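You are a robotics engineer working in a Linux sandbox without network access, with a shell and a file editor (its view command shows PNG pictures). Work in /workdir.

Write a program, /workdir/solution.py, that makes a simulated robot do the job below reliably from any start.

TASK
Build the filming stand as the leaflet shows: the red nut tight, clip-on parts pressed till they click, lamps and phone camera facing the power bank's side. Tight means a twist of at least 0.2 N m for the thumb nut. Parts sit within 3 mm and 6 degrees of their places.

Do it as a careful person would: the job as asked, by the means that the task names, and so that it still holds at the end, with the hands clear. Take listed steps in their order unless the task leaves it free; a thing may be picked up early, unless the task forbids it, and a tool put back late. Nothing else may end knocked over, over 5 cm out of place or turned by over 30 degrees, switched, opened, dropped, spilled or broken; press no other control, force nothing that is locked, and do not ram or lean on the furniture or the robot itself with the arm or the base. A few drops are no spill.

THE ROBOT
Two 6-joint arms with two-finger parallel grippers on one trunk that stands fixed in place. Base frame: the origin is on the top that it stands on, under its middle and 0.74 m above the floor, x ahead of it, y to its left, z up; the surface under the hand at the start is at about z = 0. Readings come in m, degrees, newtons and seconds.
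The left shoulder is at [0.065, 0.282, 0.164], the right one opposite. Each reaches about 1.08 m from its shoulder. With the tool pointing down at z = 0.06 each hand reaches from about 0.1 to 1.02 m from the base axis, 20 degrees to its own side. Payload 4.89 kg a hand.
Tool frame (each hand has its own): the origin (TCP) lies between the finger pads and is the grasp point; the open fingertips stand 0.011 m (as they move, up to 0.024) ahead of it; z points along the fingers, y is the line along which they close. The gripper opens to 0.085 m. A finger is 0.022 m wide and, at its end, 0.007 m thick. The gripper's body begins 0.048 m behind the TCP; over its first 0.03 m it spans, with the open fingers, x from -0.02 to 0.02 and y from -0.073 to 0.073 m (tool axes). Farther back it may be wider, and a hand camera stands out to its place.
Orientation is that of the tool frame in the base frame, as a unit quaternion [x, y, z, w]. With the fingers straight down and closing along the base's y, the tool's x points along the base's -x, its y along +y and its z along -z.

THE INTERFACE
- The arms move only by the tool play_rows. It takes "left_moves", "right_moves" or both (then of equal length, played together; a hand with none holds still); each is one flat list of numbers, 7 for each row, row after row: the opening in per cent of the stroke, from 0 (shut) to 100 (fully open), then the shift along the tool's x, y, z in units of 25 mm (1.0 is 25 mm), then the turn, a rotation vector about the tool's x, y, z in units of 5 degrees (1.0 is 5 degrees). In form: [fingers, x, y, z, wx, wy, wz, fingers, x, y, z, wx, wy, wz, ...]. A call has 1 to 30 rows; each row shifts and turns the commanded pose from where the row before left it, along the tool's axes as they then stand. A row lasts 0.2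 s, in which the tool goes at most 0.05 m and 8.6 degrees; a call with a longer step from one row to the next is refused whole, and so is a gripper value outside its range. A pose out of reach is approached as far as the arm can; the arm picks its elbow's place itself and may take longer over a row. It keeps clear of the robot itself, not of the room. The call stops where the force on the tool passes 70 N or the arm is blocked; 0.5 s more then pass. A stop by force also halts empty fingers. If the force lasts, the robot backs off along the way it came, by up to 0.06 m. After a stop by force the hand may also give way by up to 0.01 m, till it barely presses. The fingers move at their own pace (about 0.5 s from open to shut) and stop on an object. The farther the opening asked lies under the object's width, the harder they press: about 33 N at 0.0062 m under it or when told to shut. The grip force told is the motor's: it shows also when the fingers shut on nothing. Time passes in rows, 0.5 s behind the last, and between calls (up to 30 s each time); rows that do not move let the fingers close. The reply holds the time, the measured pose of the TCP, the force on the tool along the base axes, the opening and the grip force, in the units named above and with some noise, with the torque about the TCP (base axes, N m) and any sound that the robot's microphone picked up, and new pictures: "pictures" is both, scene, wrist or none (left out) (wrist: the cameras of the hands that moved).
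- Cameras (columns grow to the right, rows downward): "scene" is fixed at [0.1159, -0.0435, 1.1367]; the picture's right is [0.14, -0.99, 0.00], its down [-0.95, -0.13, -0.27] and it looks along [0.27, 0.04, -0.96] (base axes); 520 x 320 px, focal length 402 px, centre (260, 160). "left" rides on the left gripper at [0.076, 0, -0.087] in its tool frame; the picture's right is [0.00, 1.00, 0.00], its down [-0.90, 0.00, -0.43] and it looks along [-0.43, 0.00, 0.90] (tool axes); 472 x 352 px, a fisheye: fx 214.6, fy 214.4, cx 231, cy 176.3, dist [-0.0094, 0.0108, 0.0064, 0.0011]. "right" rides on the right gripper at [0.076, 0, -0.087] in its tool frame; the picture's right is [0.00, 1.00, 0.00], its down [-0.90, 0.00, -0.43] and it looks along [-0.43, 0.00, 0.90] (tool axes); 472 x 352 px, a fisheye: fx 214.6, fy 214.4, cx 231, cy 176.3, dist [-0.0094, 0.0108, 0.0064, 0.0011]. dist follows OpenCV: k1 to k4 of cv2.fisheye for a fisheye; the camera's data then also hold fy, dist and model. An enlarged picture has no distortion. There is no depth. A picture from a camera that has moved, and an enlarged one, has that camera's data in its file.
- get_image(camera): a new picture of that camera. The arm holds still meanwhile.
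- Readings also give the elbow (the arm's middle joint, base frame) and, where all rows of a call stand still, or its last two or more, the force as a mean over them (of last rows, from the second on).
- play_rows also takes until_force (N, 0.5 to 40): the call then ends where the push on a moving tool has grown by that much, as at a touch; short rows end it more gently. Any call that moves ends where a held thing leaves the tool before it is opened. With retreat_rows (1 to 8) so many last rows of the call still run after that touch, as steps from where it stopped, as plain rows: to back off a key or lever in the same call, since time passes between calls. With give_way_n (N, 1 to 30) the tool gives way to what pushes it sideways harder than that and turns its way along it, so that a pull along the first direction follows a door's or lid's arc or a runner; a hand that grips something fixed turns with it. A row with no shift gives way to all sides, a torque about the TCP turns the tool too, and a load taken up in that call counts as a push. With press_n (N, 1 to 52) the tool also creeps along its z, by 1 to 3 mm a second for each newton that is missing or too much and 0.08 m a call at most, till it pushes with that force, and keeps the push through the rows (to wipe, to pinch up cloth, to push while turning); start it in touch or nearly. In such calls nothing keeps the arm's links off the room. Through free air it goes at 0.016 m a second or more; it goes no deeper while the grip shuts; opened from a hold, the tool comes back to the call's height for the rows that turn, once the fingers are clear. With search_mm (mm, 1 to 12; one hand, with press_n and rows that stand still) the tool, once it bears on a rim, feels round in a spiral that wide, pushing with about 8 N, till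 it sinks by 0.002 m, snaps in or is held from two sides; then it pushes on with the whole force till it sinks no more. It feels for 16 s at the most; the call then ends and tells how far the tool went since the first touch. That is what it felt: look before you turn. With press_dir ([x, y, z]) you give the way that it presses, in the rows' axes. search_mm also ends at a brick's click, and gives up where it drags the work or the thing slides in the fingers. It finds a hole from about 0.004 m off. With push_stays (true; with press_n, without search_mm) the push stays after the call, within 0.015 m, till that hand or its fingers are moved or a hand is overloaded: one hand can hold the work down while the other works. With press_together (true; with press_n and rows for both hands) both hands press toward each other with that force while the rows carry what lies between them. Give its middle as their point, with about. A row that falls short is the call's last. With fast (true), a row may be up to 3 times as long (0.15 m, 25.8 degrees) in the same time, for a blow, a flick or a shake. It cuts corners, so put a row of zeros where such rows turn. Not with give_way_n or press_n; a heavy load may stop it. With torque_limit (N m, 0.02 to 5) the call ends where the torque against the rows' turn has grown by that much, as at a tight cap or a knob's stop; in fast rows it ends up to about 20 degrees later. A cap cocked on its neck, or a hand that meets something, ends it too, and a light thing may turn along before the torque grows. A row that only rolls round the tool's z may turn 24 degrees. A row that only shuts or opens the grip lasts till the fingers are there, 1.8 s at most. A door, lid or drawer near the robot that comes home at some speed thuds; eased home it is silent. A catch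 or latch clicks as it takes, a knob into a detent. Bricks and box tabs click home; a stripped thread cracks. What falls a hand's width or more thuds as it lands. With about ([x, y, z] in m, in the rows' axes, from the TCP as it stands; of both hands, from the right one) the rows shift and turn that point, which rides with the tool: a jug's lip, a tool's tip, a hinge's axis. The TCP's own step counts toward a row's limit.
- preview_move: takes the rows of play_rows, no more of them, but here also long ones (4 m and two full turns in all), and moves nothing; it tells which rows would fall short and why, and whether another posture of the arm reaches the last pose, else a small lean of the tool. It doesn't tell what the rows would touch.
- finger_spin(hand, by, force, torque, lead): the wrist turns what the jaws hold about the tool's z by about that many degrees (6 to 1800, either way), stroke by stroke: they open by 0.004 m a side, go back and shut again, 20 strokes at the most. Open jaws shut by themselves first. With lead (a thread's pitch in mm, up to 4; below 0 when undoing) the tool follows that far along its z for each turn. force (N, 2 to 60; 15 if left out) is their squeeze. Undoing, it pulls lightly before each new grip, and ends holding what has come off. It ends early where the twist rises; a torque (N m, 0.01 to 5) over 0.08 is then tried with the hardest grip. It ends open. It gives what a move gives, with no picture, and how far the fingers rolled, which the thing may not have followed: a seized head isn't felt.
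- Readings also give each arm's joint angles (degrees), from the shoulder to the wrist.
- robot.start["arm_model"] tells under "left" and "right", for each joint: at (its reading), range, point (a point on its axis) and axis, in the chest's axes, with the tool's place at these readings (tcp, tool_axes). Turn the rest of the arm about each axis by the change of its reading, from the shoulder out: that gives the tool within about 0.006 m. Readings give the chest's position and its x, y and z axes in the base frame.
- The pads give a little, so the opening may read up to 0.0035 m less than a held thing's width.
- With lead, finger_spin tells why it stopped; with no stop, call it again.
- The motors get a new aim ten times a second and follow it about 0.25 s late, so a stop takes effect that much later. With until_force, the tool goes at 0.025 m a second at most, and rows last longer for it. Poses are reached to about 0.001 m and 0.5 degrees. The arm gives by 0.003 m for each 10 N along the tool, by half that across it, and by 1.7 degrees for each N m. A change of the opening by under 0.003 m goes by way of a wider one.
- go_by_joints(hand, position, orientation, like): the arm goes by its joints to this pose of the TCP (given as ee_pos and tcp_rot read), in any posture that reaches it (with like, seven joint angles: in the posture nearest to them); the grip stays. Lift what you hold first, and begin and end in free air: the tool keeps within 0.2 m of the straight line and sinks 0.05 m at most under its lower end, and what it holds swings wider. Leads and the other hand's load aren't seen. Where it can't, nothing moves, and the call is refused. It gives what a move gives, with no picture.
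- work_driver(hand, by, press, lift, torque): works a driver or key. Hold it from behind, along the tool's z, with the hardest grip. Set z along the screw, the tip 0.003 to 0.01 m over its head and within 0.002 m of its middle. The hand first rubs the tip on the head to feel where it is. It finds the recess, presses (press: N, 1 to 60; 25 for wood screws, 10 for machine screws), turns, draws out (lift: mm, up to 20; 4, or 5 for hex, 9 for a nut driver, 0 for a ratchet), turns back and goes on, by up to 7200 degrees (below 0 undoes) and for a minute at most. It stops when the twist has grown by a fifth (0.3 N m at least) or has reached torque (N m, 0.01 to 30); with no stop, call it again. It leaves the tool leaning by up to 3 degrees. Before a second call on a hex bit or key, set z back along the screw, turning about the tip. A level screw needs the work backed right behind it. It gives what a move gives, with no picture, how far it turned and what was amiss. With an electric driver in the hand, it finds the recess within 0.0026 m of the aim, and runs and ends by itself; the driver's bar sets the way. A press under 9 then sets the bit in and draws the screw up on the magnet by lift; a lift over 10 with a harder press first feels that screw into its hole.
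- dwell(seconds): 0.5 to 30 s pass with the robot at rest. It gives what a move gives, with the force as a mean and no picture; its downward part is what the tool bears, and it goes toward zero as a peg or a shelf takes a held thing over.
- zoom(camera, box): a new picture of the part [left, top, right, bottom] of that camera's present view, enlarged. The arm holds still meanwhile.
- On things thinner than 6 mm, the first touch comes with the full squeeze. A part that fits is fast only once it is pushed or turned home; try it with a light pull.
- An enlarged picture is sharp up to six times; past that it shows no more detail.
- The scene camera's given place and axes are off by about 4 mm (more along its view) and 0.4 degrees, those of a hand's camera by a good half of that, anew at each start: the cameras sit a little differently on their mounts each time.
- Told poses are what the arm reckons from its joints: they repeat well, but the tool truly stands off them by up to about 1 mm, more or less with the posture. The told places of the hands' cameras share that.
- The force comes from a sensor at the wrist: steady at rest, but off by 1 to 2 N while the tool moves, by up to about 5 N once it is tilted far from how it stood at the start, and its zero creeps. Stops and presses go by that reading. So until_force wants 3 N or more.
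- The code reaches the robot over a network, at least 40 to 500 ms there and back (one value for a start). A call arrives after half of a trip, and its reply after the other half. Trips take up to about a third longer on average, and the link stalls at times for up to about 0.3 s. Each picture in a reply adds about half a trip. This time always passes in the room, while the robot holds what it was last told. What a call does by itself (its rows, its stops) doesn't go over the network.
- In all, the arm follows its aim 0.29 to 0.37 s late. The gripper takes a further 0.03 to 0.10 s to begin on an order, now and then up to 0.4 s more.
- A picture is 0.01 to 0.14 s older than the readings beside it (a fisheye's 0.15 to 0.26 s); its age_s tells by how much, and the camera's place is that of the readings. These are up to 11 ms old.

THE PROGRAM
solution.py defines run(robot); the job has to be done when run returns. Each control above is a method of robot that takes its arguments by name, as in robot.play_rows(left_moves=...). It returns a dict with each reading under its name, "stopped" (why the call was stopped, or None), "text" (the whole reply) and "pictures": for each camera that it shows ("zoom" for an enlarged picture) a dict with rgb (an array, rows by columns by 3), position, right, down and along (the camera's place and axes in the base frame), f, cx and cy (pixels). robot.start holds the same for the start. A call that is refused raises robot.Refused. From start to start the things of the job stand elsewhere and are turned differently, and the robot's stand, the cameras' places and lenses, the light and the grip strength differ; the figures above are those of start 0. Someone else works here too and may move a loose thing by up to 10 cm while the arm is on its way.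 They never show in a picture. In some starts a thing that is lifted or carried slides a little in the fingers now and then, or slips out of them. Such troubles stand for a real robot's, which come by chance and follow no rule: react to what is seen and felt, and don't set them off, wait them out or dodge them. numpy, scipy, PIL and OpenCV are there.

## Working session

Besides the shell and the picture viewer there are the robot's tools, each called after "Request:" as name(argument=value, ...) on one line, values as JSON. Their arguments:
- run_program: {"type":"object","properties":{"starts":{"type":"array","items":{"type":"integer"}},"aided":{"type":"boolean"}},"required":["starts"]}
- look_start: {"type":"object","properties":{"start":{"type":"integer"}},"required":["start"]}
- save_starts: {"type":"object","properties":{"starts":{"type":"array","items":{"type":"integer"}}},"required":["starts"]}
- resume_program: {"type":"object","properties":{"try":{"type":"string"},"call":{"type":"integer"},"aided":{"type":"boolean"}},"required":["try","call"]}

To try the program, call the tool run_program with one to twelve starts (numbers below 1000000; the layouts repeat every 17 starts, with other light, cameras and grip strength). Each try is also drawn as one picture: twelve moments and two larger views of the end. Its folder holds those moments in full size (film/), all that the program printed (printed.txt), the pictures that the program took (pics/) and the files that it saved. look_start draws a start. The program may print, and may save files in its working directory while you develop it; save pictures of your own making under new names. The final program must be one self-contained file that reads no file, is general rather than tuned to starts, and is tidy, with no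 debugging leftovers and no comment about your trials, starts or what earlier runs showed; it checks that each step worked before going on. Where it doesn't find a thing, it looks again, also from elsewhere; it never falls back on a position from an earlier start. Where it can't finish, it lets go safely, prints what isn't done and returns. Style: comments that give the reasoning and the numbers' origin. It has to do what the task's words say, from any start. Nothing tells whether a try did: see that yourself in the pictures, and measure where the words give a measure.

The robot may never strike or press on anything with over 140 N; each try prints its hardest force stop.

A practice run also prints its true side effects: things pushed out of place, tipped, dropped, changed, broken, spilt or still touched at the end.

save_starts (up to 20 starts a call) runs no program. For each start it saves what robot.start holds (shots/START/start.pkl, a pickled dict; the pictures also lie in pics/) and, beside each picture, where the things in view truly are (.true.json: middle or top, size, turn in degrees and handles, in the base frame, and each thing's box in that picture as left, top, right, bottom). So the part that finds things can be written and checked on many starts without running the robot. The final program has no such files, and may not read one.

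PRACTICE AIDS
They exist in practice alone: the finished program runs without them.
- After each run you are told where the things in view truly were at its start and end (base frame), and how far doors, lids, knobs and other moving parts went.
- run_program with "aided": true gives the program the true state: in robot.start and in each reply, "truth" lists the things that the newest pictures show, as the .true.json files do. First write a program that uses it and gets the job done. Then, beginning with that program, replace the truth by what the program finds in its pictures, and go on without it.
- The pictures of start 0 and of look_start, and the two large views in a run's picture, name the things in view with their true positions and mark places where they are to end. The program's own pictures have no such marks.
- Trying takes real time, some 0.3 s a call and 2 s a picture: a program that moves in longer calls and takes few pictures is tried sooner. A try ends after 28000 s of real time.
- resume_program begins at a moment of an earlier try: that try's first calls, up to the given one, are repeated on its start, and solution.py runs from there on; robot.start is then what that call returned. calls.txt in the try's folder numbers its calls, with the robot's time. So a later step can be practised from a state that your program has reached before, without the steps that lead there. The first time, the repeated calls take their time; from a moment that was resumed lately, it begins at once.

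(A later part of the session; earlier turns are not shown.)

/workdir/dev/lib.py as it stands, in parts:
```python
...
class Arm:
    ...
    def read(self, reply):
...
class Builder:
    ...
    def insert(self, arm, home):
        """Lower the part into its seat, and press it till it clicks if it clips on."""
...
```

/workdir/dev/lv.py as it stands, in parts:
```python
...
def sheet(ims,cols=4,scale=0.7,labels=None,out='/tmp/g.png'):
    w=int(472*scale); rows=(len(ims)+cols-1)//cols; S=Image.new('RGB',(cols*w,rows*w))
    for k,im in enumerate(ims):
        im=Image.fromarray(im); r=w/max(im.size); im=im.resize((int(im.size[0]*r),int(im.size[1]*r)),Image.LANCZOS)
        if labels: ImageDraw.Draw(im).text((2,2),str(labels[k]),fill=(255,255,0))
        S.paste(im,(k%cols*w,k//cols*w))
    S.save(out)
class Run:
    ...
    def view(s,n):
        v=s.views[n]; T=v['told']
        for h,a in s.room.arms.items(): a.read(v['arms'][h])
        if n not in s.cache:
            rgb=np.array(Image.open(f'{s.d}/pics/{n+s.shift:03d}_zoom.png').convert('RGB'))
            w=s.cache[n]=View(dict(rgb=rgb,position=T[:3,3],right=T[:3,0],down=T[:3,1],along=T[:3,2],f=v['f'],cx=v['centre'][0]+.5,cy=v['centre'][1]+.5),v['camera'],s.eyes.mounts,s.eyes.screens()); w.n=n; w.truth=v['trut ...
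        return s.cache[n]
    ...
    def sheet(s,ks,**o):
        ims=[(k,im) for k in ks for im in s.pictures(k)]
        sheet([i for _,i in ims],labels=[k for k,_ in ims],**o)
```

```bash
cd /workdir && for f in spy lv state x_basic truth fake flow data grid dbg; do echo "#### $f"; cat dev/$f.py; done; cat dev/build.sh; cat /tmp/t.py
```

```text
#### spy
# ---------------- development only ----------------
import pickle, time, traceback
LOG=open('log.txt','w'); REC=open('rec.pkl','wb'); T0=time.time(); VERBOSE=[False]
def log(*a):
    LOG.write(' '.join(map(str,a))+'\n'); LOG.flush()
def rec(**k): pickle.dump(k,REC); REC.flush()
def r1(v,k=1): return np.round(np.asarray(v,float),k).tolist()
def things_of(t): return sum([v if isinstance(v,list) else v['things'] for v in t.values()],[]) if isinstance(t,dict) else t
class Spy:
    def __init__(s,robot):
        s.r=robot; s.start=robot.start; s.Refused=robot.Refused; s.n=0; s.last_truth=[]; s.note(robot.start); s.keys=set(robot.start)
        rec(kind='start',start={k:v for k,v in robot.start.items()})
    def note(s,reply):
        if reply.get('truth'): s.last_truth=things_of(reply['truth'])
    def __getattr__(s,name):
        f=getattr(s.r,name)
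        def call(**k):
            r=f(**k); s.n+=1; s.note(r)
            o={a:(r1(b,2) if isinstance(b,(list,tuple,np.ndarray,float)) else b) for a,b in k.items() if not a.endswith('moves')}
            new={k for k in set(r)-s.keys if not any(w in k for w in ('times','row','joints allow','mean','heard','taken'))}; s.keys|=new
            if new: log('   new keys',{a:str(r[a])[:80] for a in new if a!='truth'})
            heard=[str(r['heard'])] if r.get('heard') else []
            if name in('play_rows','dwell'):
                h='left' if 'left_moves' in k else 'right'
                rec(kind='move',n=s.n,hand=h,opts=o,t=r['t'],pos=r[h+'_ee_pos'],rot=r[h+'_tcp_rot'],F=r[h+'_wrist_force'],M=r[h+'_torque'],w=r[h+'_opening'],stopped=r['stopped'],heard=r.get('heard'),rows=k.get(h+'_moves'))
                if r['stopped'] or heard or 'search_mm' in k or VERBOSE[0]:
                    log(f"   #{s.n} t{r['t']:.0f} {h[0]} {o or ''} p{r1(np.array(r[h+'_ee_pos'])/MM)} F{r1(r[h+'_wrist_force'])} M{r1(r[h+'_torque'],2)} w{r[h+'_opening']/MM:.1f}",(r['stopped'] or '').replace('the force on the tool changed by as much as was asked','touch').replace(f' ({h} hand)','').split('; the commanded')[0],[x[:200] for x in heard] or '')
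                if 'search_mm' in k: log('      ',[l[:300] for l in r['text'].split('\n') if not l.startswith(('left','right','truth','chest','t:'))][:6])
            elif heard: log(f'   #{s.n} {name} heard',heard)
            return r
        return call
def diff(A,B,axes=None):
    """B relative to A: shift mm, turn deg, in the axes"""
    R=(A if axes is None else axes)[:3,:3]
    return f"{r1(R.T@(B[:3,3]-A[:3,3])/MM)} {r1(R.T@A[:3,:3]@turn_of(inv(A)@B)/DEG)}"
def scene_state(room): return dict(T={n:t.T for n,t in room.things.items()},missing={n:t.missing for n,t in room.things.items()},host={n:t.host and t.host.name for n,t in room.things.items()})
_take=Eyes.take
def take(self,camera,window):
    v=_take(self,camera,window); v.n=self.robot.n
    rec(kind='view',n=v.n,told=v.told,f=v.f,centre=v.centre,camera=camera,truth=self.robot.last_truth,arms={h:{q:w for q,w in a.reply.items() if q.startswith(h)} for h,a in self.room.arms.items()})
    return v
Eyes.take=take
_fit=Scout.fit; _count=itertools.count()
def fit(self,thing,views,axes=None,searched=3,**spans):
    before=thing.T; fit=_fit(self,thing,views,axes,searched,**spans); k=next(_count)
    log(f"  look{k} {thing.name}{' held' if axes is not None else ''}: {diff(before,fit.T,axes)} score {fit.score:.2f} sup {fit.support:.2f} seen {fit.seen:.2f} f{views[-1].f:.0f}")
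    rec(kind='fit',k=k,views=[v.n for v in views],mounts=dict(self.eyes.mounts),name=thing.name,before=before,after=fit.T,spans=spans,axes=axes,searched=searched,**scene_state(self.room))
    return fit
Scout.fit=fit
TRUE={'cast foot':'foot','power bank':'power bank','cross bar':'bar','purple phone':'phone','blue filter':'blue filter','orange filter':'orange filter','square column':'column','thumb nut':'nut','phone cradle':'cradle','video lamp':'lamp','microphone':'microphone','foam windshield':'windshield','leaflet':'leaflet','slotted block':'block','bar rest':'bar rest'}
def brief(ts,kind): return [(t['centre'],t['yaw'],'tilt',t.get('tilt'),t['foot_top_z']) for t in ts if TRUE.get(t['name'])==kind]
_spot=Scout.spot
def spot(self,thing,views,area=TABLE):
    state=scene_state(self.room); merit=[]
    global locate; _locate=locate
    def l2(*a,**k): r=_locate(*a,**k); merit.append(r[0]); return r
    locate=l2
    try: ok=_spot(self,thing,views,area)
    finally: locate=_locate
    rec(kind='spot',views=[v.n for v in views],mounts=dict(self.eyes.mounts),name=thing.name,area=area,ok=ok,after=thing.T,**state)
    msg=f"  spot {thing.name} {max(merit):.2f} {ok} {r1(thing.centre,3) if ok else ''} yaw {yaw_of(thing.T)/DEG if ok else 0:.0f} lean {lean_of(thing.T)/DEG if ok else 0:.0f}"
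    truth=self.room.robot.r.start.get('truth')
    if area is TABLE and truth and 'true_poses' in globals():
        tr=true_poses(things_of(truth)); W=[tr[n] for n in tr if n==thing.name or (thing.kind=='lamp' and 'lamp' in n)]
        if W:
            if thing.kind=='lamp' and not ok:
                W=[max(W,key=lambda W:min([1]+[np.linalg.norm(W[:3,3]-t.T[:3,3]) for t in self.room.things.values() if t.kind=='lamp' and not t.missing]))]
            W=min(W,key=lambda W:np.linalg.norm(W[:3,3]-thing.T[:3,3])) if ok else W[0]
            sym=360/{'bar rest':2}.get(thing.kind,TURNS.get(thing.kind,1))
            d=np.linalg.norm(apply(W,thing.shape.centre)-thing.centre)/MM if ok else 999
            a=0 if not ok or thing.shape.round.all() else ((yaw_of(thing.T)-yaw_of(W))/DEG+sym/2)%sym-sym/2
            if d>4 and thing.kind!='leaflet' or abs(a)>4 or d>15:
                log(msg,f'*** WRONG {d:.0f} mm {a:.0f} deg')
                if globals().get('SUBST') and thing.kind not in('bar',): self.room.shift(thing,W); ok=True
            return ok
    log(msg); return ok
Scout.spot=spot
def traced(cls,name,before=None,after=None):
    f=getattr(cls,name)
    def g(self,*a,**k):
        if before: before(self,*a,**k)
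        r=f(self,*a,**k)
        if after: after(self,r,*a,**k)
        return r
    setattr(cls,name,g)
traced(Builder,'grasp',after=lambda b,r,arm,th,grip: log(f'  picked {th.name} {arm.hand} tilt {grip.tilt/DEG:.0f} w{arm.width/MM:.1f} F{r1(arm.force)}'))
traced(Builder,'put_down',after=lambda b,r,*a: log('  put down'))
traced(Builder,'mount',before=lambda b,th: (log('==',th.name,'call',b.robot.n,f'{time.time()-T0:.0f}s clicks',b.clicks()),save_state(b,th.name.replace(' ',''))))
_insert=Builder.insert
def insert(self,arm,home,*a):
    try: return _insert(self,arm,home,*a)
    finally: log(f'  inserted: off {diff(home,arm.T,np.eye(4))}')
Builder.insert=insert
BUILDER=[]
import builtins
def print(*a):
    log('!!',*a); builtins.print(*a)
    if BUILDER and 'truth' in BUILDER[0].robot.r.start:
        b=BUILDER[0]; b.robot.get_image(camera='scene'); save_state(b,f'trouble{b.robot.n}')
        for t in b.things.values():
            if t.missing: log('   truth',t.name,brief(b.robot.last_truth,t.kind),'noted',None if t.T is None else r1(t.centre,3))
def save_state(b,name):
    room=b.room
    pickle.dump(dict(scene_state(room),mounts=b.scout.eyes.mounts,call=b.robot.n,sounds={h:a.sounds for h,a in room.arms.items()},
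        start={k:v for k,v in b.robot.start.items() if k!='pictures'}|{'pictures':{c:dict(p,rgb=np.zeros_like(p['rgb'])) for c,p in b.robot.start['pictures'].items()}},
        arms={h:(a.order,a.load and a.load.name,a.hold,a.width) for h,a in room.arms.items()}),open(f'state_{name}.pkl','wb'))
def begin(robot):
    """a Builder, restored from STATE if this is a resumed try"""
    robot=Spy(robot)
    if 'STATE' not in globals():
        BUILDER.append(Builder(robot)); return BUILDER[0]
    import base64,zlib
    st=pickle.loads(zlib.decompress(base64.b64decode(STATE))); robot.start=st['start']; robot.n=st['call']; rec(kind='start',start=st['start'])
    b=Builder(robot); room=b.room; room.least_swing={}; BUILDER.append(b)
    now=robot.dwell(seconds=0.5)
    for k,t in room.things.items(): t.T=st['T'][k]; t.host=room.things.get(st['host'][k]); t.missing=st['missing'][k]
    for h,a in room.arms.items():
        a.order,load,a.hold,a.width=st['arms'][h]; a.load=room.things.get(load); a.read(now); a.aim=a.T; a.sounds=st['sounds'][h]
    b.scout.eyes.mounts.update(st['mounts']); b.scout.survey=lambda: None
    return b
#### lv
"""Offline access to a run's records: R=Run('runs/022_start1'); R.view(n), R.fit(k), R.sheet(ks)"""
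import sys,pickle,glob; sys.path.insert(0,'/workdir/dev')
from lib import *
import lib as L, fake, grid
from PIL import Image, ImageDraw
def diff(A,B,axes=None):
    R=(A if axes is None else axes)[:3,:3]
    return f"{np.round(R.T@(B[:3,3]-A[:3,3])/MM,1)} {np.round(R.T@A[:3,:3]@turn_of(inv(A)@B)/DEG,1)}"
def overlay(view,items,others=()):
    im=(255*(view.rgb/255.)**0.6).astype('uint8')
    for shape,T in items:
        t=Trace(view,shape,T,others,0.001)
        for p,o in zip(t.pixels,t.outline):
            x,y=np.rint(p).astype(int); im[y:y+2,x:x+2]=(255,0,0) if o else (0,200,255)
    return im
def sheet(ims,cols=4,scale=0.7,labels=None,out='/tmp/g.png'):
    w=int(472*scale); rows=(len(ims)+cols-1)//cols; S=Image.new('RGB',(cols*w,rows*w))
    for k,im in enumerate(ims):
        im=Image.fromarray(im); r=w/max(im.size); im=im.resize((int(im.size[0]*r),int(im.size[1]*r)),Image.LANCZOS)
        if labels: ImageDraw.Draw(im).text((2,2),str(labels[k]),fill=(255,255,0))
        S.paste(im,(k%cols*w,k//cols*w))
    S.save(out)
class Run:
    def __init__(s,d):
        d=d if '/' in d else glob.glob(f'/workdir/runs/{d}')[0]
        s.d=d; s.recs=[]; f=open(d+'/rec.pkl','rb')
        while True:
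            try: s.recs.append(pickle.load(f))
            except Exception: break
        s.of=lambda kind:[r for r in s.recs if r['kind']==kind]
        s.start=s.of('start')[-1]['start']; robot=fake.Fake(0,L); robot.start=s.start
        s.room=Room(robot); s.scout=Scout(s.room); s.eyes=s.scout.eyes; s.views={r['n']:r for r in s.of('view')}; s.fits=s.of('fit'); s.spots=s.of('spot'); s.cache={}
        s.shift=0
        if s.views and not glob.glob(f"{d}/pics/{min(s.views):03d}_zoom.png"):
            s.shift=min(int(p.split('/')[-1].split('_')[0]) for p in glob.glob(d+'/pics/*_zoom.png'))-min(s.views)
    def view(s,n):
        v=s.views[n]; T=v['told']
        for h,a in s.room.arms.items(): a.read(v['arms'][h])
        if n not in s.cache:
            rgb=np.array(Image.open(f'{s.d}/pics/{n+s.shift:03d}_zoom.png').convert('RGB'))
            w=s.cache[n]=View(dict(rgb=rgb,position=T[:3,3],right=T[:3,0],down=T[:3,1],along=T[:3,2],f=v['f'],cx=v['centre'][0]+.5,cy=v['centre'][1]+.5),v['camera'],s.eyes.mounts,s.eyes.screens()); w.n=n; w.truth=v['truth']
        return s.cache[n]
    def load(s,r):
        """set the room as it was for a fit or spot record; returns thing, views"""
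        s.eyes.mounts.update(r['mounts'])
        for n,t in s.room.things.items(): t.T=r['T'][n]; t.missing=r['missing'][n]; t.host=s.room.things.get(r['host'][n])
        return s.room.things[r['name']],[s.view(n) for n in r['views']]
    def pictures(s,k):
        r=s.fits[k]; th,views=s.load(r)
        return [overlay(v,[(th.shape,r['after'])],s.room.around(th)) for v in views]
    def sheet(s,ks,**o):
        ims=[(k,im) for k in ks for im in s.pictures(k)]
        sheet([i for _,i in ims],labels=[k for k,_ in ims],**o)
#### state
"""state.py runs/xxx/state_foo.pkl -> /tmp/state.py"""
import sys,pickle,zlib,base64,numpy as np,re
st=pickle.load(open(sys.argv[1],'rb'))
if 'start' not in st: st['start']=pickle.load(open('/workdir/shots/%d/start.pkl'%int(re.search(r'start(\d+)',sys.argv[1])[1]),'rb'))
for p in st['start']['pictures'].values(): p['rgb']=np.zeros_like(p['rgb'])
open('/tmp/state.py','w').write('STATE="%s"\n'%base64.b64encode(zlib.compress(pickle.dumps(st))).decode()); print('call',st['call'])
#### x_basic
SUBST=True
traced(Builder,'screw_down',before=lambda *a: VERBOSE.__setitem__(0,True),after=lambda *a: VERBOSE.__setitem__(0,False))
def _after(b,r,th):
    arm=min(b.room.arms.values(),key=lambda a:np.linalg.norm(a.T[:3,3]-th.centre))
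    b.scout.fit(th,b.scout.look(arm,th,th.centre),x=0.003,y=0.003,z=0.006,rz=5*DEG,rx=3*DEG,ry=3*DEG)
    log('   truth',brief(b.robot.last_truth,th.kind),'noted',r1(th.centre,4))
traced(Builder,'mount',after=_after)
def run(robot):
    b=begin(robot)
    try:
        b.build(); log('DONE',b.robot.n,f'{time.time()-T0:.0f}s clicks',b.clicks())
    except Trouble as e: print('GAVE UP',e)
    except Exception: log(traceback.format_exc())
#### truth
TRUE={"cast foot":"foot","power bank":"power bank","cross bar":"bar","purple phone":"phone","blue filter":"blue filter","orange filter":"orange filter","square column":"column","thumb nut":"nut","phone cradle":"cradle","video lamp":"lamp","microphone":"microphone","foam windshield":"windshield","leaflet":"leaflet","slotted block":"block","bar rest":"bar rest"}
def true_poses(things):
    out={}
    seen=set()
    for t in things:
        key=(t['name'],tuple(t['centre']))
        if key in seen or t['name'] not in TRUE: continue
        seen.add(key)
        k=TRUE[t['name']]; c=t['centre']
        T=flat(c[0],c[1],t['foot_top_z'][0],t['yaw']*DEG)
        if k=='lamp':
            T=T@pose((0,0.0038,0)); k='left lamp' if 'left lamp' not in out else 'right lamp'
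        if k=='leaflet': T=T@pose((0,-0.0945,0.002),(55*DEG,0,0))
        if k=='bar': T[2,3]=c[2]-0.01
        out[k]=T
    return out

#### fake
"""Kinematic stand-in for the robot (no physics, blank pictures) for planning tests."""
import pickle, json, numpy as np
from scipy.spatial.transform import Rotation
def truth_of(s):
    return sum([json.load(open(f'/workdir/shots/{s}/pics/000_{c}.true.json'))['things'] for c in ('scene','left','right')],[])
class Fake:
    class Refused(Exception): pass
    def __init__(self,s,L):
        self.L=L; self.start=pickle.load(open(f'/workdir/shots/{s}/start.pkl','rb')); self.start['truth']=truth_of(s)
        self.state={k:v for k,v in self.start.items() if k.startswith(('left','right'))}
        self.link={h:L.Linkage(self.start,h) for h in L.HANDS}
        self.T={h:L.pose(self.start[h+'_ee_pos'],Rotation.from_quat(self.start[h+'_tcp_rot']).as_rotvec()) for h in L.HANDS}
        self.in_tool={h:L.inv(self.T[h])@L.camera_pose(self.start['pictures'][h]) for h in L.HANDS}
        self.calls=0; self.rows=0; self.width={h:0 for h in L.HANDS}
    def play_rows(self,left_moves=None,right_moves=None,**o):
        L=self.L; self.calls+=1
        for h,m in (('left',left_moves),('right',right_moves)):
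            if m is None: continue
            m=np.array(m).reshape(-1,7); assert len(m)<=30; self.rows+=len(m)
            for r in m:
                assert np.linalg.norm(r[1:4])*0.025<=0.05 and np.linalg.norm(r[4:])*5<=8.6+(16 if abs(r[4:6]).max()<1e-6 else 0),r
                self.T[h]=self.T[h]@L.pose(r[1:4]*0.025,r[4:]*5*L.DEG)
            q=self.link[h].joints(self.T[h]); assert q is not None,self.T[h]
            self.state[h+'_ee_pos']=list(self.T[h][:3,3]); self.state[h+'_tcp_rot']=list(Rotation.from_matrix(self.T[h][:3,:3]).as_quat())
            self.state[h+'_joint angles']=list(np.insert(q,2,0)/L.DEG); self.state[h+'_opening']=max(self.width[h],m[-1,0]/100*0.085)
        return dict(self.state,stopped=None,text='')
    def preview_move(self,**o): return dict(text='every row is in reach')
    def zoom(self,camera,box):
        T=self.T[camera]@self.in_tool[camera]
        return dict(pictures=dict(zoom=dict(rgb=np.zeros((8,8,3),'uint8'),position=T[:3,3],right=T[:3,0],down=T[:3,1],along=T[:3,2],f=300,cx=4,cy=4)))
#### flow
"""Whole job offline: kinematics only, vision and contact stubbed. flow.py layouts... (>=100: random layouts)"""
import sys,time,pickle,traceback; sys.path.insert(0,'/workdir/dev')
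import lib as L, fake, numpy as np
from lib import *
LAY=pickle.load(open('/workdir/dev/layouts.pkl','rb'))
def layout(s):
    if s<100: return dict(LAY[s])
    rng=np.random.default_rng(s); base=dict(LAY[s%17]); out={n:base[n] for n in ('leaflet','bar','bar rest','block','phone','blue filter','orange filter')}
    th={n:Thing(n) for n in NAMES}
    for n in ['foot']+[n for n in base if n not in out and n!='foot']:
        for k in range(5000):
            T=flat(rng.uniform(.15,.35),rng.uniform(-.1,.1),0,rng.uniform(-3.14,3.14)) if n=='foot' else flat(rng.uniform(.1,.56),rng.uniform(-.48,.48),0,rng.uniform(-3.14,3.14))
            pts=np.vstack([apply(W,th[m].skin) for m,W in out.items()]+[apply(W,sh.skin(.01)) for sh,W in POST[:1]])*(1,1,0)+(0,0,.002)
            p=apply(T,th[n].skin)
            if shape_gap(th[n].shape,T,pts,within=.05)>(0.02 if k<2000 else 0.005) and np.hypot(p[:,0]-.06,abs(p[:,1])-.42).min()>(0.24 if n=='column' else 0.095): break
        out[n]=T
    return out
def play(s,tweak=None):
    robot=fake.Fake(s%17,L); truth=layout(s); notes=[]
    if tweak: tweak(truth)
    class S(Scout):
        def spot(self,th,views,area=TABLE): self.room.shift(th,truth[th.name]); return True
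        def confirm(self,*a): return True
        def look_in_hand(self,arm): return True
    class B(Builder):
        def grasp(self,arm,th,grip):
            notes.append(f'{th.name[:6]}:{arm.hand[0]}{grip.width/MM:.0f}'+(f'/{grip.tilt/DEG:.0f}' if grip.tilt else ''))
            robot.width[arm.hand]=grip.width; Builder.grasp(self,arm,th,grip)
        def let_go(self,arm,w): Builder.let_go(arm,w); robot.width[arm.hand]=0
        def insert(self,arm,home): arm.follow([home])
        def screw_down(self,arm,home): pass
        def put_down(self,arm):
            notes.append('DOWN'); push=arm.push; arm.push=lambda d,f: push(0.01,f); r=Builder.put_down(self,arm); del arm.push; return r
    L.print=lambda *a: notes.append('!!'+' '.join(map(str,a)))
    b=B(robot); b.scout=S(b.room); b.scout.eyes.calibrate=lambda *a: None; t0=time.time()
    try: b.build()
    except Trouble as e: notes.append(f'*** {e}')
    except Exception: notes.append(traceback.format_exc())
    print(s,f'{time.time()-t0:.0f}s calls {robot.calls}',' '.join(notes),flush=True)
    return b
if __name__=='__main__':
    for s in map(int,sys.argv[1:]): play(s)
#### data
"""Offline access to the survey data."""
import pickle, glob, numpy as np, importlib, sys
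sys.path.insert(0,'/workdir/dev')
import fake
def load(s,L):
    d=pickle.load(open(glob.glob(f'/workdir/runs/01[23]_start{s}/survey.pkl')[0],'rb'))
    robot=fake.Fake(s%17,L); robot.start=d['start']
    room=L.Room(robot); eyes=L.Eyes(room); views=[]
    for v in d['views']:
        for h,a in room.arms.items(): a.read(v['arms'][h])
        T=v['told'].copy(); c=v['camera']; T[:3,3]+=room.arms[c].T[:3,3]-L.apply(T,L.inv(eyes.in_tool[c])[:3,3])
        w=L.View(dict(rgb=v['rgb'],position=T[:3,3],right=T[:3,0],down=T[:3,1],along=T[:3,2],f=v['f'],cx=v['centre'][0]+.5,cy=v['centre'][1]+.5),v['camera'],eyes.mounts,eyes.screens())
        w.spot=v['spot']; w.arms=v['arms']; views.append(w)
    ns=dict(vars(L)); exec(open('/workdir/dev/truth.py').read(),ns)
    truth=ns['true_poses'](d['start']['truth']+fake.truth_of(s%17)[:0])
    for n,T in ns['true_poses'](fake.truth_of(s%17)).items(): truth.setdefault(n,T)
    return room,eyes,views,truth
#### grid
import sys
from PIL import Image, ImageDraw
import numpy as np
def grid(fs,c,out,s=1,gamma=1):
    ims=[Image.open(f).convert('RGB') if isinstance(f,str) else Image.fromarray(f) for f in fs]
    w=max(i.width for i in ims);h=max(i.height for i in ims)
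    G=Image.new('RGB',(w*c,h*((len(ims)+c-1)//c)))
    for i,im in enumerate(ims):
        if gamma!=1: im=Image.fromarray((255*(np.asarray(im)/255.)**gamma).astype('uint8'))
        if isinstance(fs[i],str): ImageDraw.Draw(im).text((2,2),fs[i].split('/')[-1],fill=(255,255,0))
        G.paste(im,(i%c*w,i//c*h))
    if s!=1: G=G.resize((int(G.width*s),int(G.height*s)),Image.LANCZOS)
    G.save(out)
if __name__=='__main__':
    grid(sys.argv[5:],int(sys.argv[2]),sys.argv[1],float(sys.argv[3]),float(sys.argv[4]))
#### dbg
import numpy as np, cv2
def overlay(view,items,gamma=0.6,scale=1,others=()):
    from lib import Trace
    im=(255*(view.rgb/255.)**gamma).astype('uint8')
    im=cv2.resize(im,None,fx=scale,fy=scale,interpolation=cv2.INTER_CUBIC)
    for shape,T in items:
        t=Trace(view,shape,T,others,0.001)
        for p,o in zip(t.pixels,t.outline):
            x,y=np.rint((p+0.5)*scale-0.5).astype(int)
            im[y:y+2,x:x+2]=(255,0,0) if o else (0,200,255)
    return im
#!/bin/bash
# build.sh [extra.py]: lib.py = parts; solution.py = parts + extra
cd /workdir; cat dev/p[0-9]_*.py dev/q[0-9]_*.py > dev/lib.py; cat dev/lib.py "$@" > solution.py
import sys,time; sys.path.insert(0,'/workdir/dev')
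import lib as L, data, numpy as np, cv2, grid
from lib import *
order=['foot','bar','block','bar rest','left lamp','right lamp','cradle','microphone','power bank','nut','windshield','phone','blue filter','orange filter','column']
for s in map(int,sys.argv[1:]):
    room,eyes,allviews,truth=data.load(s,L)
    views=[v for v in allviews if v.spot!='cal']
    t0=time.time(); line=[]
    def go(n):
        th=room.things[n]; m,T=locate(th,views,room.standing(th)); th.T=T
        if T is None: line.append(f'{n}: NONE'); return
        ts=[truth['left lamp'],truth['right lamp']] if 'lamp' in n else [truth[n]]
        W=min(ts,key=lambda W:np.linalg.norm(W[:3,3]-T[:3,3]))
        d=np.linalg.norm(apply(W,th.shape.centre)-apply(T,th.shape.centre))/MM
        sym={'column':90,'cradle':180,'power bank':180,'blue filter':180,'orange filter':180,'bar rest':180}.get(n,360)
        a=0 if th.shape.round.all() else ((yaw_of(T)-yaw_of(W))/DEG+sym/2)%sym-sym/2
        bad='***' if d>3 or abs(a)>3 else ''
        line.append(f'{bad}{n[:5]} {m:.2f}'+(f' {d:.1f}mm {a:.0f}d' if bad else '')+(f' lean{lean_of(T)/DEG:.0f}' if n=='bar' else ''))
    for n in ('leaflet','foot'): go(n)
    for h in HANDS:
        eyes.calibrate(h,[v for v in allviews if v.camera==h],room.things['foot'])
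        line.append(f"{np.round(eyes.mounts[h][:3,3]/MM,1)}{np.round(turn_of(eyes.mounts[h])/DEG,2)} foot{np.round((room.things['foot'].T-truth['foot'])[:2,3]/MM,1)}")
    line.append('\n   ')
    for n in order[1:]: go(n)
    print(s,f'{time.time()-t0:.0f}s',', '.join(line),flush=True)
```

```bash
cd /workdir && ls runs/022_start5 | head -40; grep -v "^   #" runs/022_start5/log.txt | cut -c1-200 | head -120
```

```text
calls.txt
film
film.png
log.txt
pics
printed.txt
rec.pkl
solution.py
state_bar.pkl
state_column.pkl
state_cradle.pkl
state_leftlamp.pkl
state_microphone.pkl
state_nut.pkl
state_powerbank.pkl
state_rightlamp.pkl
state_trouble404.pkl
state_trouble459.pkl
state_trouble480.pkl
state_trouble501.pkl
state_trouble520.pkl
state_trouble545.pkl
state_trouble565.pkl
state_trouble587.pkl
state_trouble606.pkl
state_trouble607.pkl
state_windshield.pkl
  spot bar rest 0.00 False  yaw 0 lean 0 *** WRONG 999 mm 0 deg
  spot left lamp 0.36 True [0.216, -0.411, 0.033] yaw -54 lean 0 *** WRONG 4 mm 12 deg
== power bank call 65 356s clicks 0
  look0 power bank: [0.0, 0.3, -0.2] [0.0, 0.0, 0.2] score 0.89 sup 0.73 seen 0.88 f855
  picked power bank left tilt 0 w43.9 F[0.0, -0.1, -1.1]
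  look1 power bank held: [-0.3, 0.3, -0.1] [0.0, -0.0, 0.0] score 0.84 sup 0.74 seen 0.67 f603
  look2 power bank held: [-0.1, 0.3, -0.5] [0.0, 0.5, 0.1] score 0.90 sup 0.79 seen 0.67 f603
  look3 foot: [0.1, 0.3, 0.2] [0.0, 0.0, 0.4] score 0.83 sup 0.81 seen 0.51 f1009
  inserted: off [-0.4, 0.1, 0.3] [-0.0, 0.0, 0.2]
  look4 power bank: [-1.0, -0.4, 1.4] [-0.1, -0.2, 0.0] score 0.97 sup 0.97 seen 0.76 f855
   truth [([0.313, 0.036, 0.027], 82.0, 'tilt', 0, [0.016, 0.038])] noted [0.313, 0.0351, 0.0263]
== column call 100 462s clicks 0
  look5 column: [-0.0, -0.2, -0.0] [0.0, 0.0, -1.2] score 0.70 sup 0.65 seen 0.74 f1405
  picked column left tilt 0 w35.5 F[0.1, -0.4, -1.0]
  look6 column held: [-0.0, 0.1, -0.0] [-0.0, 0.1, 0.0] score 0.75 sup 0.73 seen 0.76 f870
  look7 column held: [0.2, -0.3, 0.3] [0.3, 0.4, -0.0] score 0.79 sup 0.70 seen 0.77 f870
  look8 foot: [-0.8, 0.1, -0.2] [0.0, 0.0, 0.0] score 0.79 sup 0.74 seen 0.75 f1325
  inserted: off [0.1, -0.0, 0.8] [0.1, -0.2, -0.4]
  look9 column: [0.3, -0.5, 0.8] [-0.3, -0.1, -0.3] score 0.78 sup 0.77 seen 0.73 f1390
   truth [([0.378, 0.026, 0.08], 171.0, 'tilt', 0, [0.016, 0.145])] noted [0.3785, 0.0261, 0.079]
  look10 nut: [-0.7, -0.6, -0.0] [0.0, 0.0, 0.0] score 0.85 sup 0.84 seen 1.00 f1410
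  picked nut right tilt 0 w25.9 F[-0.2, -0.3, -1.5]
  look11 nut held: [0.0, -0.1, 0.0] [0.0, 0.0, 0.0] score 0.75 sup 0.72 seen 0.72 f1362
  look12 nut held: [-0.8, -0.2, 1.2] [0.0, 2.8, 0.0] score 0.85 sup 0.86 seen 0.72 f1362
  put down
== bar call 159 608s clicks 1
  look13 bar: [-0.5, 0.2, -0.0] [0.3, 0.3, 0.0] score 0.86 sup 0.83 seen 0.81 f1232
  picked bar right tilt 0 w55.9 F[-0.3, -0.1, -2.2]
  look14 bar held: [-0.0, -0.3, 0.0] [-0.0, -0.0, -0.0] score 0.85 sup 0.83 seen 0.44 f809
  look15 bar held: [-0.1, -0.3, 0.1] [-0.1, -0.1, 0.0] score 0.86 sup 0.88 seen 0.44 f809
  look16 column: [1.0, 0.2, 0.1] [0.0, 0.0, -0.7] score 0.67 sup 0.65 seen 0.69 f1077
  inserted: off [0.1, 0.3, 1.0] [0.1, -0.1, -0.2]
  look17 bar: [-0.3, -0.1, 0.2] [-0.3, -0.1, -0.3] score 0.87 sup 0.80 seen 0.75 f1232
   truth [([0.365, 0.028, 0.136], -99.0, 'tilt', 0, [0.126, 0.146])] noted [0.3648, 0.0274, 0.1347]
== nut call 190 686s clicks 1
  look18 nut: [-0.3, -0.1, -0.0] [0.0, 0.0, 0.0] score 0.86 sup 0.85 seen 1.00 f1390
  picked nut right tilt 0 w25.9 F[0.2, -0.4, -0.7]
  look19 nut held: [-0.0, -0.1, 0.0] [-0.0, 0.0, -0.0] score 0.74 sup 0.72 seen 0.72 f1364
  look20 nut held: [-0.8, -0.1, 1.2] [0.0, 3.0, 0.0] score 0.85 sup 0.86 seen 0.72 f1364
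  look21 bar: [-0.2, -0.0, 0.6] [-0.2, 0.2, -0.2] score 0.76 sup 0.70 seen 0.70 f1004
  inserted: off [-0.3, -0.0, 7.8] [-0.2, 0.2, -0.3]
  look22 nut: [0.4, 0.0, 1.2] [-0.1, -0.1, -0.0] score 0.89 sup 0.88 seen 0.79 f1390
   truth [([0.379, 0.026, 0.14], 115.0, 'tilt', 0, [0.134, 0.145])] noted [0.3786, 0.0253, 0.1391]
== cradle call 261 921s clicks 1
  look23 cradle: [0.6, -0.5, 0.0] [0.0, 0.0, -0.1] score 0.92 sup 0.91 seen 0.79 f1012
  picked cradle left tilt 0 w19.9 F[-0.2, -0.4, -0.9]
  look24 cradle held: [0.0, 0.2, -0.0] [0.0, -0.0, -0.0] score 0.79 sup 0.78 seen 0.85 f710
  look25 cradle held: [0.2, 0.2, -0.3] [-0.0, 0.1, -0.0] score 0.79 sup 0.82 seen 0.85 f710
  look26 bar: [-0.6, 0.1, -0.2] [-0.4, -0.0, 0.2] score 0.88 sup 0.84 seen 0.45 f1174
  inserted: off [-0.3, -0.3, 0.1] [-0.3, -0.3, 0.2]
  look27 cradle: [-0.1, -0.3, 0.5] [0.4, 0.1, 0.2] score 0.87 sup 0.72 seen 0.75 f1012
   truth [([0.348, 0.031, 0.15], 81.0, 'tilt', 0, [0.134, 0.165])] noted [0.3484, 0.0308, 0.1493]
== microphone call 297 999s clicks 2
  look28 microphone: [-0.8, -0.6, 0.1] [0.0, 0.0, 0.0] score 0.80 sup 0.73 seen 0.95 f1410
  picked microphone right tilt 0 w16.1 F[0.0, -0.7, -1.2]
  look29 microphone held: [-0.1, -0.3, -0.0] [0.0, -0.0, -0.0] score 0.88 sup 0.86 seen 0.65 f959
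  look30 microphone held: [0.2, -0.3, -0.7] [0.0, -0.4, -0.0] score 0.89 sup 0.88 seen 0.64 f959
  look31 bar: [0.0, -0.2, 0.3] [-0.0, -0.0, -0.4] score 0.90 sup 0.88 seen 0.68 f1129
  inserted: off [-0.3, -0.8, 0.5] [0.2, -0.2, -0.0]
  look32 microphone: [0.7, -0.3, 0.7] [0.3, -0.4, -0.0] score 0.80 sup 0.79 seen 0.85 f1410
   truth [([0.37, -0.033, 0.172], -91.0, 'tilt', 0, [0.134, 0.209])] noted [0.3701, -0.0336, 0.1711]
== left lamp call 328 1064s clicks 3
  look33 left lamp: [-0.5, -1.4, -0.3] [0.0, 0.0, -0.3] score 0.78 sup 0.73 seen 0.94 f1190
  picked left lamp left tilt 0 w54.0 F[-0.2, 0.0, -1.5]
  look34 left lamp held: [-0.1, -0.0, 0.0] [0.0, -0.0, -0.0] score 0.65 sup 0.56 seen 0.80 f735
  look35 left lamp held: [0.7, 0.1, 1.0] [0.1, 1.9, -0.0] score 0.84 sup 0.82 seen 0.65 f735
  look36 bar: [-0.1, 0.0, -0.3] [-0.3, -0.1, 0.6] score 0.73 sup 0.66 seen 0.33 f1186
  inserted: off [0.5, -0.4, -0.1] [0.2, -0.0, 0.1]
  look37 left lamp: [-0.2, -0.2, -0.2] [1.1, 0.1, -0.0] score 0.85 sup 0.72 seen 0.91 f1188
   truth [([0.316, -0.301, 0.033], -157.0, 'tilt', 0, [0.0, 0.066]), ([0.383, 0.149, 0.167], -99.0, 'tilt', 0, [0.134, 0.2])] noted [0.3828, 0.1489, 0.1667]
== right lamp call 370 1160s clicks 4
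  look38 right lamp: [1.0, 0.5, -0.3] [0.0, 0.0, -0.2] score 0.90 sup 0.89 seen 0.96 f1186
  picked right lamp right tilt 0 w54.0 F[0.5, -0.4, -1.7]
  look39 right lamp held: [-0.1, -0.3, -0.0] [0.0, 0.0, 0.0] score 0.78 sup 0.78 seen 0.89 f736
  look40 right lamp held: [-0.7, -0.3, -0.2] [0.0, -0.5, -0.1] score 0.81 sup 0.80 seen 0.89 f736
  look41 bar: [0.1, 0.3, 0.6] [-0.1, 0.2, -0.5] score 0.81 sup 0.76 seen 0.34 f1164
   new keys {'the right tool went since the first touch': '[0.0009, -0.0095, -0.0067]'}
       ['the right tool went since the first touch: [0.0009, -0.0095, -0.0067]', 'stopped in row 2 (right hand): it sank and bears again, or is held from two sides; the commanded pose is now the measu
  inserted: off [0.8, -10.9, 33.3] [3.7, 0.1, 0.9]
!! Trying again: the right lamp stopped -7 mm short of its seat.
  look42 right lamp held: [0.0, -0.1, -0.0] [-0.0, 0.0, 0.0] score 0.58 sup 0.48 seen 0.89 f729
  look43 right lamp held: [-0.8, -0.1, -2.1] [0.2, -1.5, 0.0] score 0.85 sup 0.84 seen 0.90 f729
  look44 bar: [-0.0, -2.8, 0.4] [1.2, -0.4, 0.7] score 0.80 sup 0.75 seen 0.38 f1177
  inserted: off [0.0, -0.5, -0.3] [-0.4, -0.4, -0.3]
  look45 right lamp: [2.4, 0.4, -2.1] [0.1, 0.4, -0.5] score 0.86 sup 0.84 seen 0.87 f1172
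   truth [([0.342, -0.094, 0.167], -99.0, 'tilt', 0, [0.133, 0.2]), ([0.382, 0.147, 0.167], -99.0, 'tilt', 0, [0.134, 0.201])] noted [0.3417, -0.0915, 0.1679]
== windshield call 426 1328s clicks 4
  look46 windshield: [-0.7, 0.1, 0.0] [0.0, 0.0, 0.0] score 0.67 sup 0.60 seen 1.00 f1415
  picked windshield right tilt 0 w31.9 F[-0.2, 0.0, -1.5]
  look47 windshield held: [-0.2, -0.2, -0.0] [-0.0, -0.0, -0.0] score 0.64 sup 0.57 seen 0.75 f1088
  look48 windshield held: [0.7, -0.2, -3.3] [0.0, -6.2, -0.0] score 0.68 sup 0.61 seen 0.73 f1088
  look49 microphone: [2.8, 0.5, -0.0] [0.0, 0.0, 0.0] score 0.73 sup 0.73 seen 0.64 f1373
       ['the right tool went since the first touch: [0.0023, -0.0003, -0.0008]']
  inserted: off [2.4, -0.7, 54.6] [-0.0, 0.4, 2.9]
!! Trying again: the windshield stopped 4 mm short of its seat.
  look50 windshield held: [-0.4, -0.0, -0.1] [-0.0, 0.0, -0.0] score 0.62 sup 0.56 seen 0.75 f1088
  look51 windshield held: [0.9, -0.0, -3.7] [0.0, -6.0, -0.0] score 0.68 sup 0.59 seen 0.72 f1088
  look52 microphone: [0.5, -2.8, 0.0] [0.0, 0.0, 0.0] score 0.61 sup 0.60 seen 0.63 f1357
       ['the right tool went since the first touch: [0.0034, 0.0009, -0.0006]']
  inserted: off [3.7, 1.0, 54.5] [-0.1, -0.2, 2.8]
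!! Trying again: the windshield stopped 3 mm short of its seat.
  look53 windshield held: [-0.0, 0.1, -0.0] [0.0, 0.0, -0.0] score 0.50 sup 0.43 seen 0.75 f1100
  look54 windshield held: [1.8, 0.0, -4.9] [-0.0, -6.4, 0.0] score 0.69 sup 0.61 seen 0.72 f1100
  look55 microphone: [-0.5, 2.7, -0.0] [0.0, 0.0, 0.0] score 0.70 sup 0.69 seen 0.68 f1357
       ['the right tool went since the first touch: [-0.0011, 0.0004, -0.0072]', 'heard: snap', 'stopped in row 2 (right hand): it sank and bears again, or is held from two sides; the commanded pose i
  inserted: off [-1.6, 0.1, 55.2] [-0.5, -0.1, -0.3]
!! Trying again: the windshield stopped 8 mm short of its seat.
  look56 windshield held: [-0.2, 0.1, 0.0] [0.0, -0.0, -0.0] score 0.45 sup 0.37 seen 0.70 f1074
  look57 windshield held: [-0.5, 0.0, -0.4] [-0.0, -4.2, 0.0] score 0.68 sup 0.62 seen 0.74 f1074
  look58 microphone: [-0.3, -1.0, -0.0] [0.0, 0.0, 0.0] score 0.67 sup 0.66 seen 0.47 f1371
       ['the right tool went since the first touch: [0.0004, -0.0007, -0.0034]', 'heard: snap', 'stopped in row 2 (right hand): it sank and bears again, or is held from two sides; the commanded pose i
  inserted: off [1.2, -0.6, 55.0] [-0.1, 0.2, 0.2]
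!! Trying again: the windshield stopped 9 mm short of its seat.
  look59 windshield held: [-0.1, 0.0, 0.0] [0.0, -0.0, -0.0] score 0.47 sup 0.38 seen 0.74 f1099
  look60 windshield held: [-0.4, -0.0, -0.3] [-0.0, -3.1, 0.0] score 0.67 sup 0.61 seen 0.85 f1099
  look61 microphone: [-0.1, 1.3, 0.0] [0.0, 0.0, 0.0] score 0.62 sup 0.60 seen 0.46 f1376
       ['the right tool went since the first touch: [0.0012, 0.0003, -0.0004]']
  inserted: off [0.3, -0.1, 54.7] [0.3, -0.3, 1.9]
!! Trying again: the windshield stopped 8 mm short of its seat.
  look62 windshield held: [-0.2, -0.1, -0.0] [0.0, -0.0, -0.0] score 0.45 sup 0.34 seen 0.85 f1114
```

```bash
cd /workdir && cat > /tmp/a.py <<'E'
import sys; sys.path.insert(0,'/workdir/dev')
from lv import *
R=Run('022_start5')
R.sheet([46,47,48,49,56,57,58,61],scale=0.8)
E
timeout 120 python3 /tmp/a.py; awk '/== left lamp/,/look53/' runs/022_start5/log.txt | grep -E "#|==|inserted" | cut -c1-190
```

```text
== left lamp call 328 1064s clicks 3
   #366 t785 l {'until_force': 3.5} p[388.9, 147.8, 192.9] F[-0.9, -0.1, 0.9] M[0.0, -0.12, -0.04] w54.0 stopped in row 17: touch ['snap']
  inserted: off [0.5, -0.4, -0.1] [0.2, -0.0, 0.1]
== right lamp call 370 1160s clicks 4
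   #395 t839 r {'until_force': 3.5} p[347.6, -93.0, 192.2] F[0.1, -0.3, -2.3] M[-0.12, -0.08, -0.03] w54.0 stopped in row 17: touch ['snap, pop']
   #396 t841 r {'until_force': 6} p[347.4, -93.5, 191.7] F[0.1, -0.4, 0.1] M[-0.06, -0.06, -0.04] w54.0 stopped in row 5: touch 
   #397 t843 r {'until_force': 9} p[348.1, -93.7, 191.5] F[0.8, -1.0, 0.2] M[-0.04, 0.0, -0.02] w54.0 stopped in row 6: touch 
   #398 t845 r {'until_force': 13} p[347.8, -93.7, 191.4] F[0.2, -0.6, 0.1] M[-0.08, -0.13, -0.04] w54.0 stopped in row 6: touch 
   #399 t863 r {'press_n': 8, 'search_mm': 4, 'press_dir': [-0.01, -0.01, 1.0]} p[348.7, -102.9, 185.0] F[1.4, 1.9, 1.0] M[-0.26, -0.16, -0.01] w54.0 stopped in row 2: it sank and bears agai
   #402 t870 r  p[348.7, -103.6, 225.5] F[0.2, -0.4, -1.4] M[0.08, 0.03, -0.02] w54.0  ['pop']
  inserted: off [0.8, -10.9, 33.3] [3.7, 0.1, 0.9]
   #421 t900 r {'until_force': 3.5} p[345.5, -92.1, 192.9] F[0.6, 0.1, -0.5] M[-0.05, 0.03, -0.01] w54.0 stopped in row 16: touch 
   #422 t903 r {'until_force': 6} p[345.9, -92.4, 191.0] F[1.2, -1.1, -1.6] M[-0.12, -0.12, -0.11] w54.0 stopped in row 5: touch ['snap']
  inserted: off [0.0, -0.5, -0.3] [-0.4, -0.4, -0.3]
== windshield call 426 1328s clicks 4
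   #449 t954 r {'until_force': 3.5} p[368.1, -35.9, 216.6] F[0.3, -0.8, 3.0] M[-0.01, -0.06, -0.02] w31.9  ['snap']
   #450 t956 r {'until_force': 3.5} p[367.7, -35.7, 216.6] F[0.8, 0.2, 0.6] M[0.04, 0.0, -0.02] w31.9 stopped in row 4: touch 
   #451 t958 r {'until_force': 6} p[368.2, -35.8, 216.6] F[0.4, -0.3, 0.6] M[0.11, 0.0, -0.02] w31.9 stopped in row 5: touch 
   #452 t960 r {'until_force': 9} p[368.2, -35.8, 216.6] F[0.7, -0.2, 0.2] M[0.29, -0.06, -0.05] w31.9 stopped in row 6: touch 
   #453 t963 r {'until_force': 13} p[368.5, -35.7, 216.6] F[0.5, 0.6, -0.3] M[0.09, -0.03, -0.03] w31.9 stopped in row 7: touch 
   #454 t980 r {'press_n': 8, 'search_mm': 4, 'press_dir': [0.0, 0.0, 1.0]} p[370.3, -35.5, 215.9] F[0.0, -0.5, 5.5] M[0.17, -0.02, 0.02] w31.9  
   #455 t982 r {'until_force': 6} p[369.9, -35.6, 215.8] F[0.2, 0.8, -0.8] M[0.1, -0.15, -0.04] w31.9 stopped in row 5: touch 
   #456 t985 r {'until_force': 13} p[370.3, -35.4, 215.8] F[0.9, 0.4, 0.1] M[0.1, 0.06, -0.02] w31.9 stopped in row 8: touch 
   #457 t989 r  p[370.0, -36.1, 266.3] F[0.1, -0.2, -0.8] M[0.04, 0.0, -0.03] w31.9  ['pop']
  inserted: off [2.4, -0.7, 54.6] [-0.0, 0.4, 2.9]
   #470 t1013 r {'until_force': 3.5} p[364.9, -35.3, 215.8] F[0.3, -0.4, 1.5] M[0.0, -0.02, 0.0] w31.9  ['snap']
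   #471 t1014 r {'until_force': 3.5} p[365.4, -35.6, 215.7] F[0.6, -0.2, 0.6] M[0.05, -0.13, -0.03] w31.9 stopped in row 3: touch 
   #472 t1016 r {'until_force': 6} p[365.6, -35.6, 215.8] F[0.9, -0.2, 1.0] M[0.04, -0.07, -0.03] w31.9 stopped in row 5: touch 
   #473 t1019 r {'until_force': 9} p[365.5, -35.5, 215.7] F[0.8, -1.2, 0.4] M[0.05, -0.11, -0.04] w31.9 stopped in row 7: touch 
   #474 t1021 r {'until_force': 13} p[365.9, -36.3, 215.6] F[0.2, 0.2, 1.1] M[-0.02, -0.1, -0.03] w31.9 stopped in row 8: touch 
   #475 t1039 r {'press_n': 8, 'search_mm': 4, 'press_dir': [0.01, 0.01, 1.0]} p[368.8, -35.0, 215.0] F[0.2, -1.4, 5.7] M[0.12, -0.01, -0.03] w31.9  
   #476 t1041 r {'until_force': 6} p[368.5, -35.4, 214.8] F[0.4, 0.7, 0.1] M[0.07, -0.04, -0.01] w31.9 stopped in row 4: touch 
   #477 t1043 r {'until_force': 13} p[368.4, -35.3, 214.7] F[0.0, -0.4, 0.2] M[0.19, 0.03, -0.01] w31.9 stopped in row 8: touch 
   #478 t1047 r  p[368.1, -34.8, 266.2] F[0.5, -0.2, -0.9] M[0.05, 0.08, 0.01] w31.9  ['pop']
  inserted: off [3.7, 1.0, 54.5] [-0.1, -0.2, 2.8]Traceback (most recent call last):
  File "/tmp/a.py", line 4, in <module>
    R.sheet([46,47,48,49,56,57,58,61],scale=0.8)
    ~~~~~~~^^^^^^^^^^^^^^^^^^^^^^^^^^^^^^^^^^^^^
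  File "/workdir/dev/lv.py", line 52, in sheet
    ims=[(k,im) for k in ks for im in s.pictures(k)]
                                      ~~~~~~~~~~^^^
  File "/workdir/dev/lv.py", line 49, in pictures
    r=s.fits[k]; th,views=s.load(r)
                          ~~~~~~^^^
  File "/workdir/dev/lv.py", line 47, in load
    return s.room.things[r['name']],[s.view(n) for n in r['views']]
                                     ~~~~~~^^^
  File "/workdir/dev/lv.py", line 40, in view
    rgb=np.array(Image.open(f'{s.d}/pics/{n+s.shift:03d}_zoom.png').convert('RGB'))
                 ~~~~~~~~~~^^^^^^^^^^^^^^^^^^^^^^^^^^^^^^^^^^^^^^^^
    fp = builtins.open(filename, "rb")
FileNotFoundError: [Errno 2] No such file or directory: '/workdir/runs/022_start5/pics/432_zoom.png'
```

View /tmp/g.png

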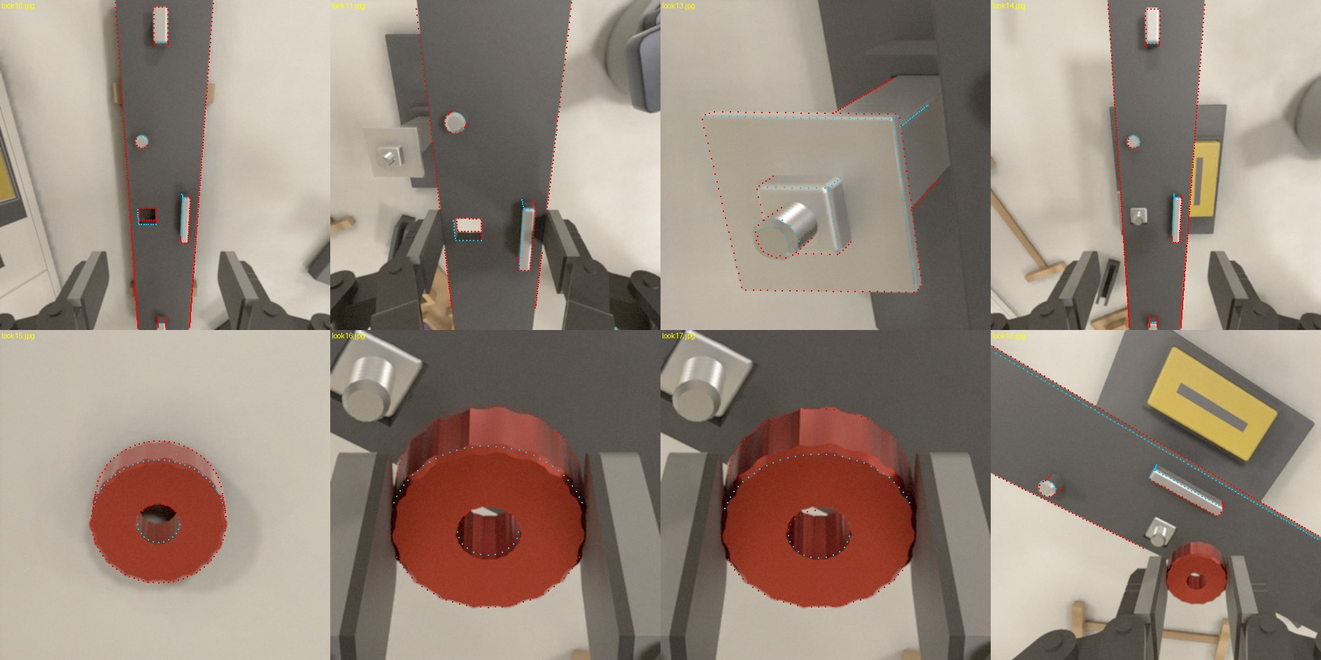

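```bash
cd /workdir && ls runs/022_start5/pics | wc -l; ls runs/022_start5/pics | grep png | tr '\n' ' ' | cut -c1-2500; echo; tail -3 runs/022_start5/calls.txt | cut -c1-200; df -h /workdir | tail -1; du -sh runs
```

```text
206
000_left.png 000_right.png 000_scene.png 006_zoom.png 007_zoom.png 008_zoom.png 009_zoom.png 010_zoom.png 011_zoom.png 013_zoom.png 014_zoom.png 019_zoom.png 020_zoom.png 021_zoom.png 022_zoom.png 023_zoom.png 024_zoom.png 034_zoom.png 035_zoom.png 036_zoom.png 037_zoom.png 038_zoom.png 039_zoom.png 050_zoom.png 055_zoom.png 061_zoom.png 071_zoom.png 076_zoom.png 082_zoom.png 092_zoom.png 108_zoom.png 109_zoom.png 110_zoom.png 124_zoom.png 131_zoom.png 144_zoom.png 146_zoom.png 147_zoom.png 160_zoom.png 171_zoom.png 184_zoom.png 196_zoom.png 197_zoom.png 212_zoom.png 213_zoom.png 214_zoom.png 224_zoom.png 225_zoom.png 230_zoom.png 244_zoom.png 245_zoom.png 246_zoom.png 302_zoom.png 312_zoom.png 326_zoom.png 327_zoom.png 328_zoom.png 341_zoom.png 349_zoom.png 362_zoom.png 363_zoom.png 364_zoom.png 373_zoom.png 386_zoom.png 400_zoom.png 401_zoom.png 402_zoom.png 417_zoom.png 423_zoom.png 436_zoom.png 437_zoom.png 438_zoom.png 453_scene.png 457_zoom.png 458_zoom.png 459_zoom.png 475_zoom.png 480_zoom.png 493_zoom.png 494_zoom.png 510_scene.png 514_zoom.png 515_zoom.png 532_scene.png 536_zoom.png 537_zoom.png 553_scene.png 557_zoom.png 558_zoom.png 572_scene.png 576_zoom.png 577_zoom.png 598_scene.png 602_zoom.png 603_zoom.png 618_scene.png 625_zoom.png 626_zoom.png 640_scene.png 644_zoom.png 645_zoom.png 659_scene.png 660_scene.png 

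605 1369.4 s play_rows
606 1369.8 s get_image
607 1370.6 s get_image
/dev/vda        252G  2.8G   79G   4% /
1.4G	runs
```

```bash
cd /workdir && python3 - <<'E'
s=open('dev/lv.py').read()
a=s.index("        s.shift=0"); b=s.index("    def view(s,n):")
s=s[:a]+"""        files=sorted(glob.glob(d+'/pics/*_zoom.png'),key=lambda p:int(p.split('/')[-1].split('_')[0]))
        s.files=dict(zip(sorted(s.views),files[len(files)-len(s.views):] if len(files)>len(s.views)+1 else files))
"""+s[b:]
s=s.replace("Image.open(f'{s.d}/pics/{n+s.shift:03d}_zoom.png')","Image.open(s.files[n])")
open('dev/lv.py','w').write(s)
E
timeout 120 python3 /tmp/a.py
```

```text
(no output)
```

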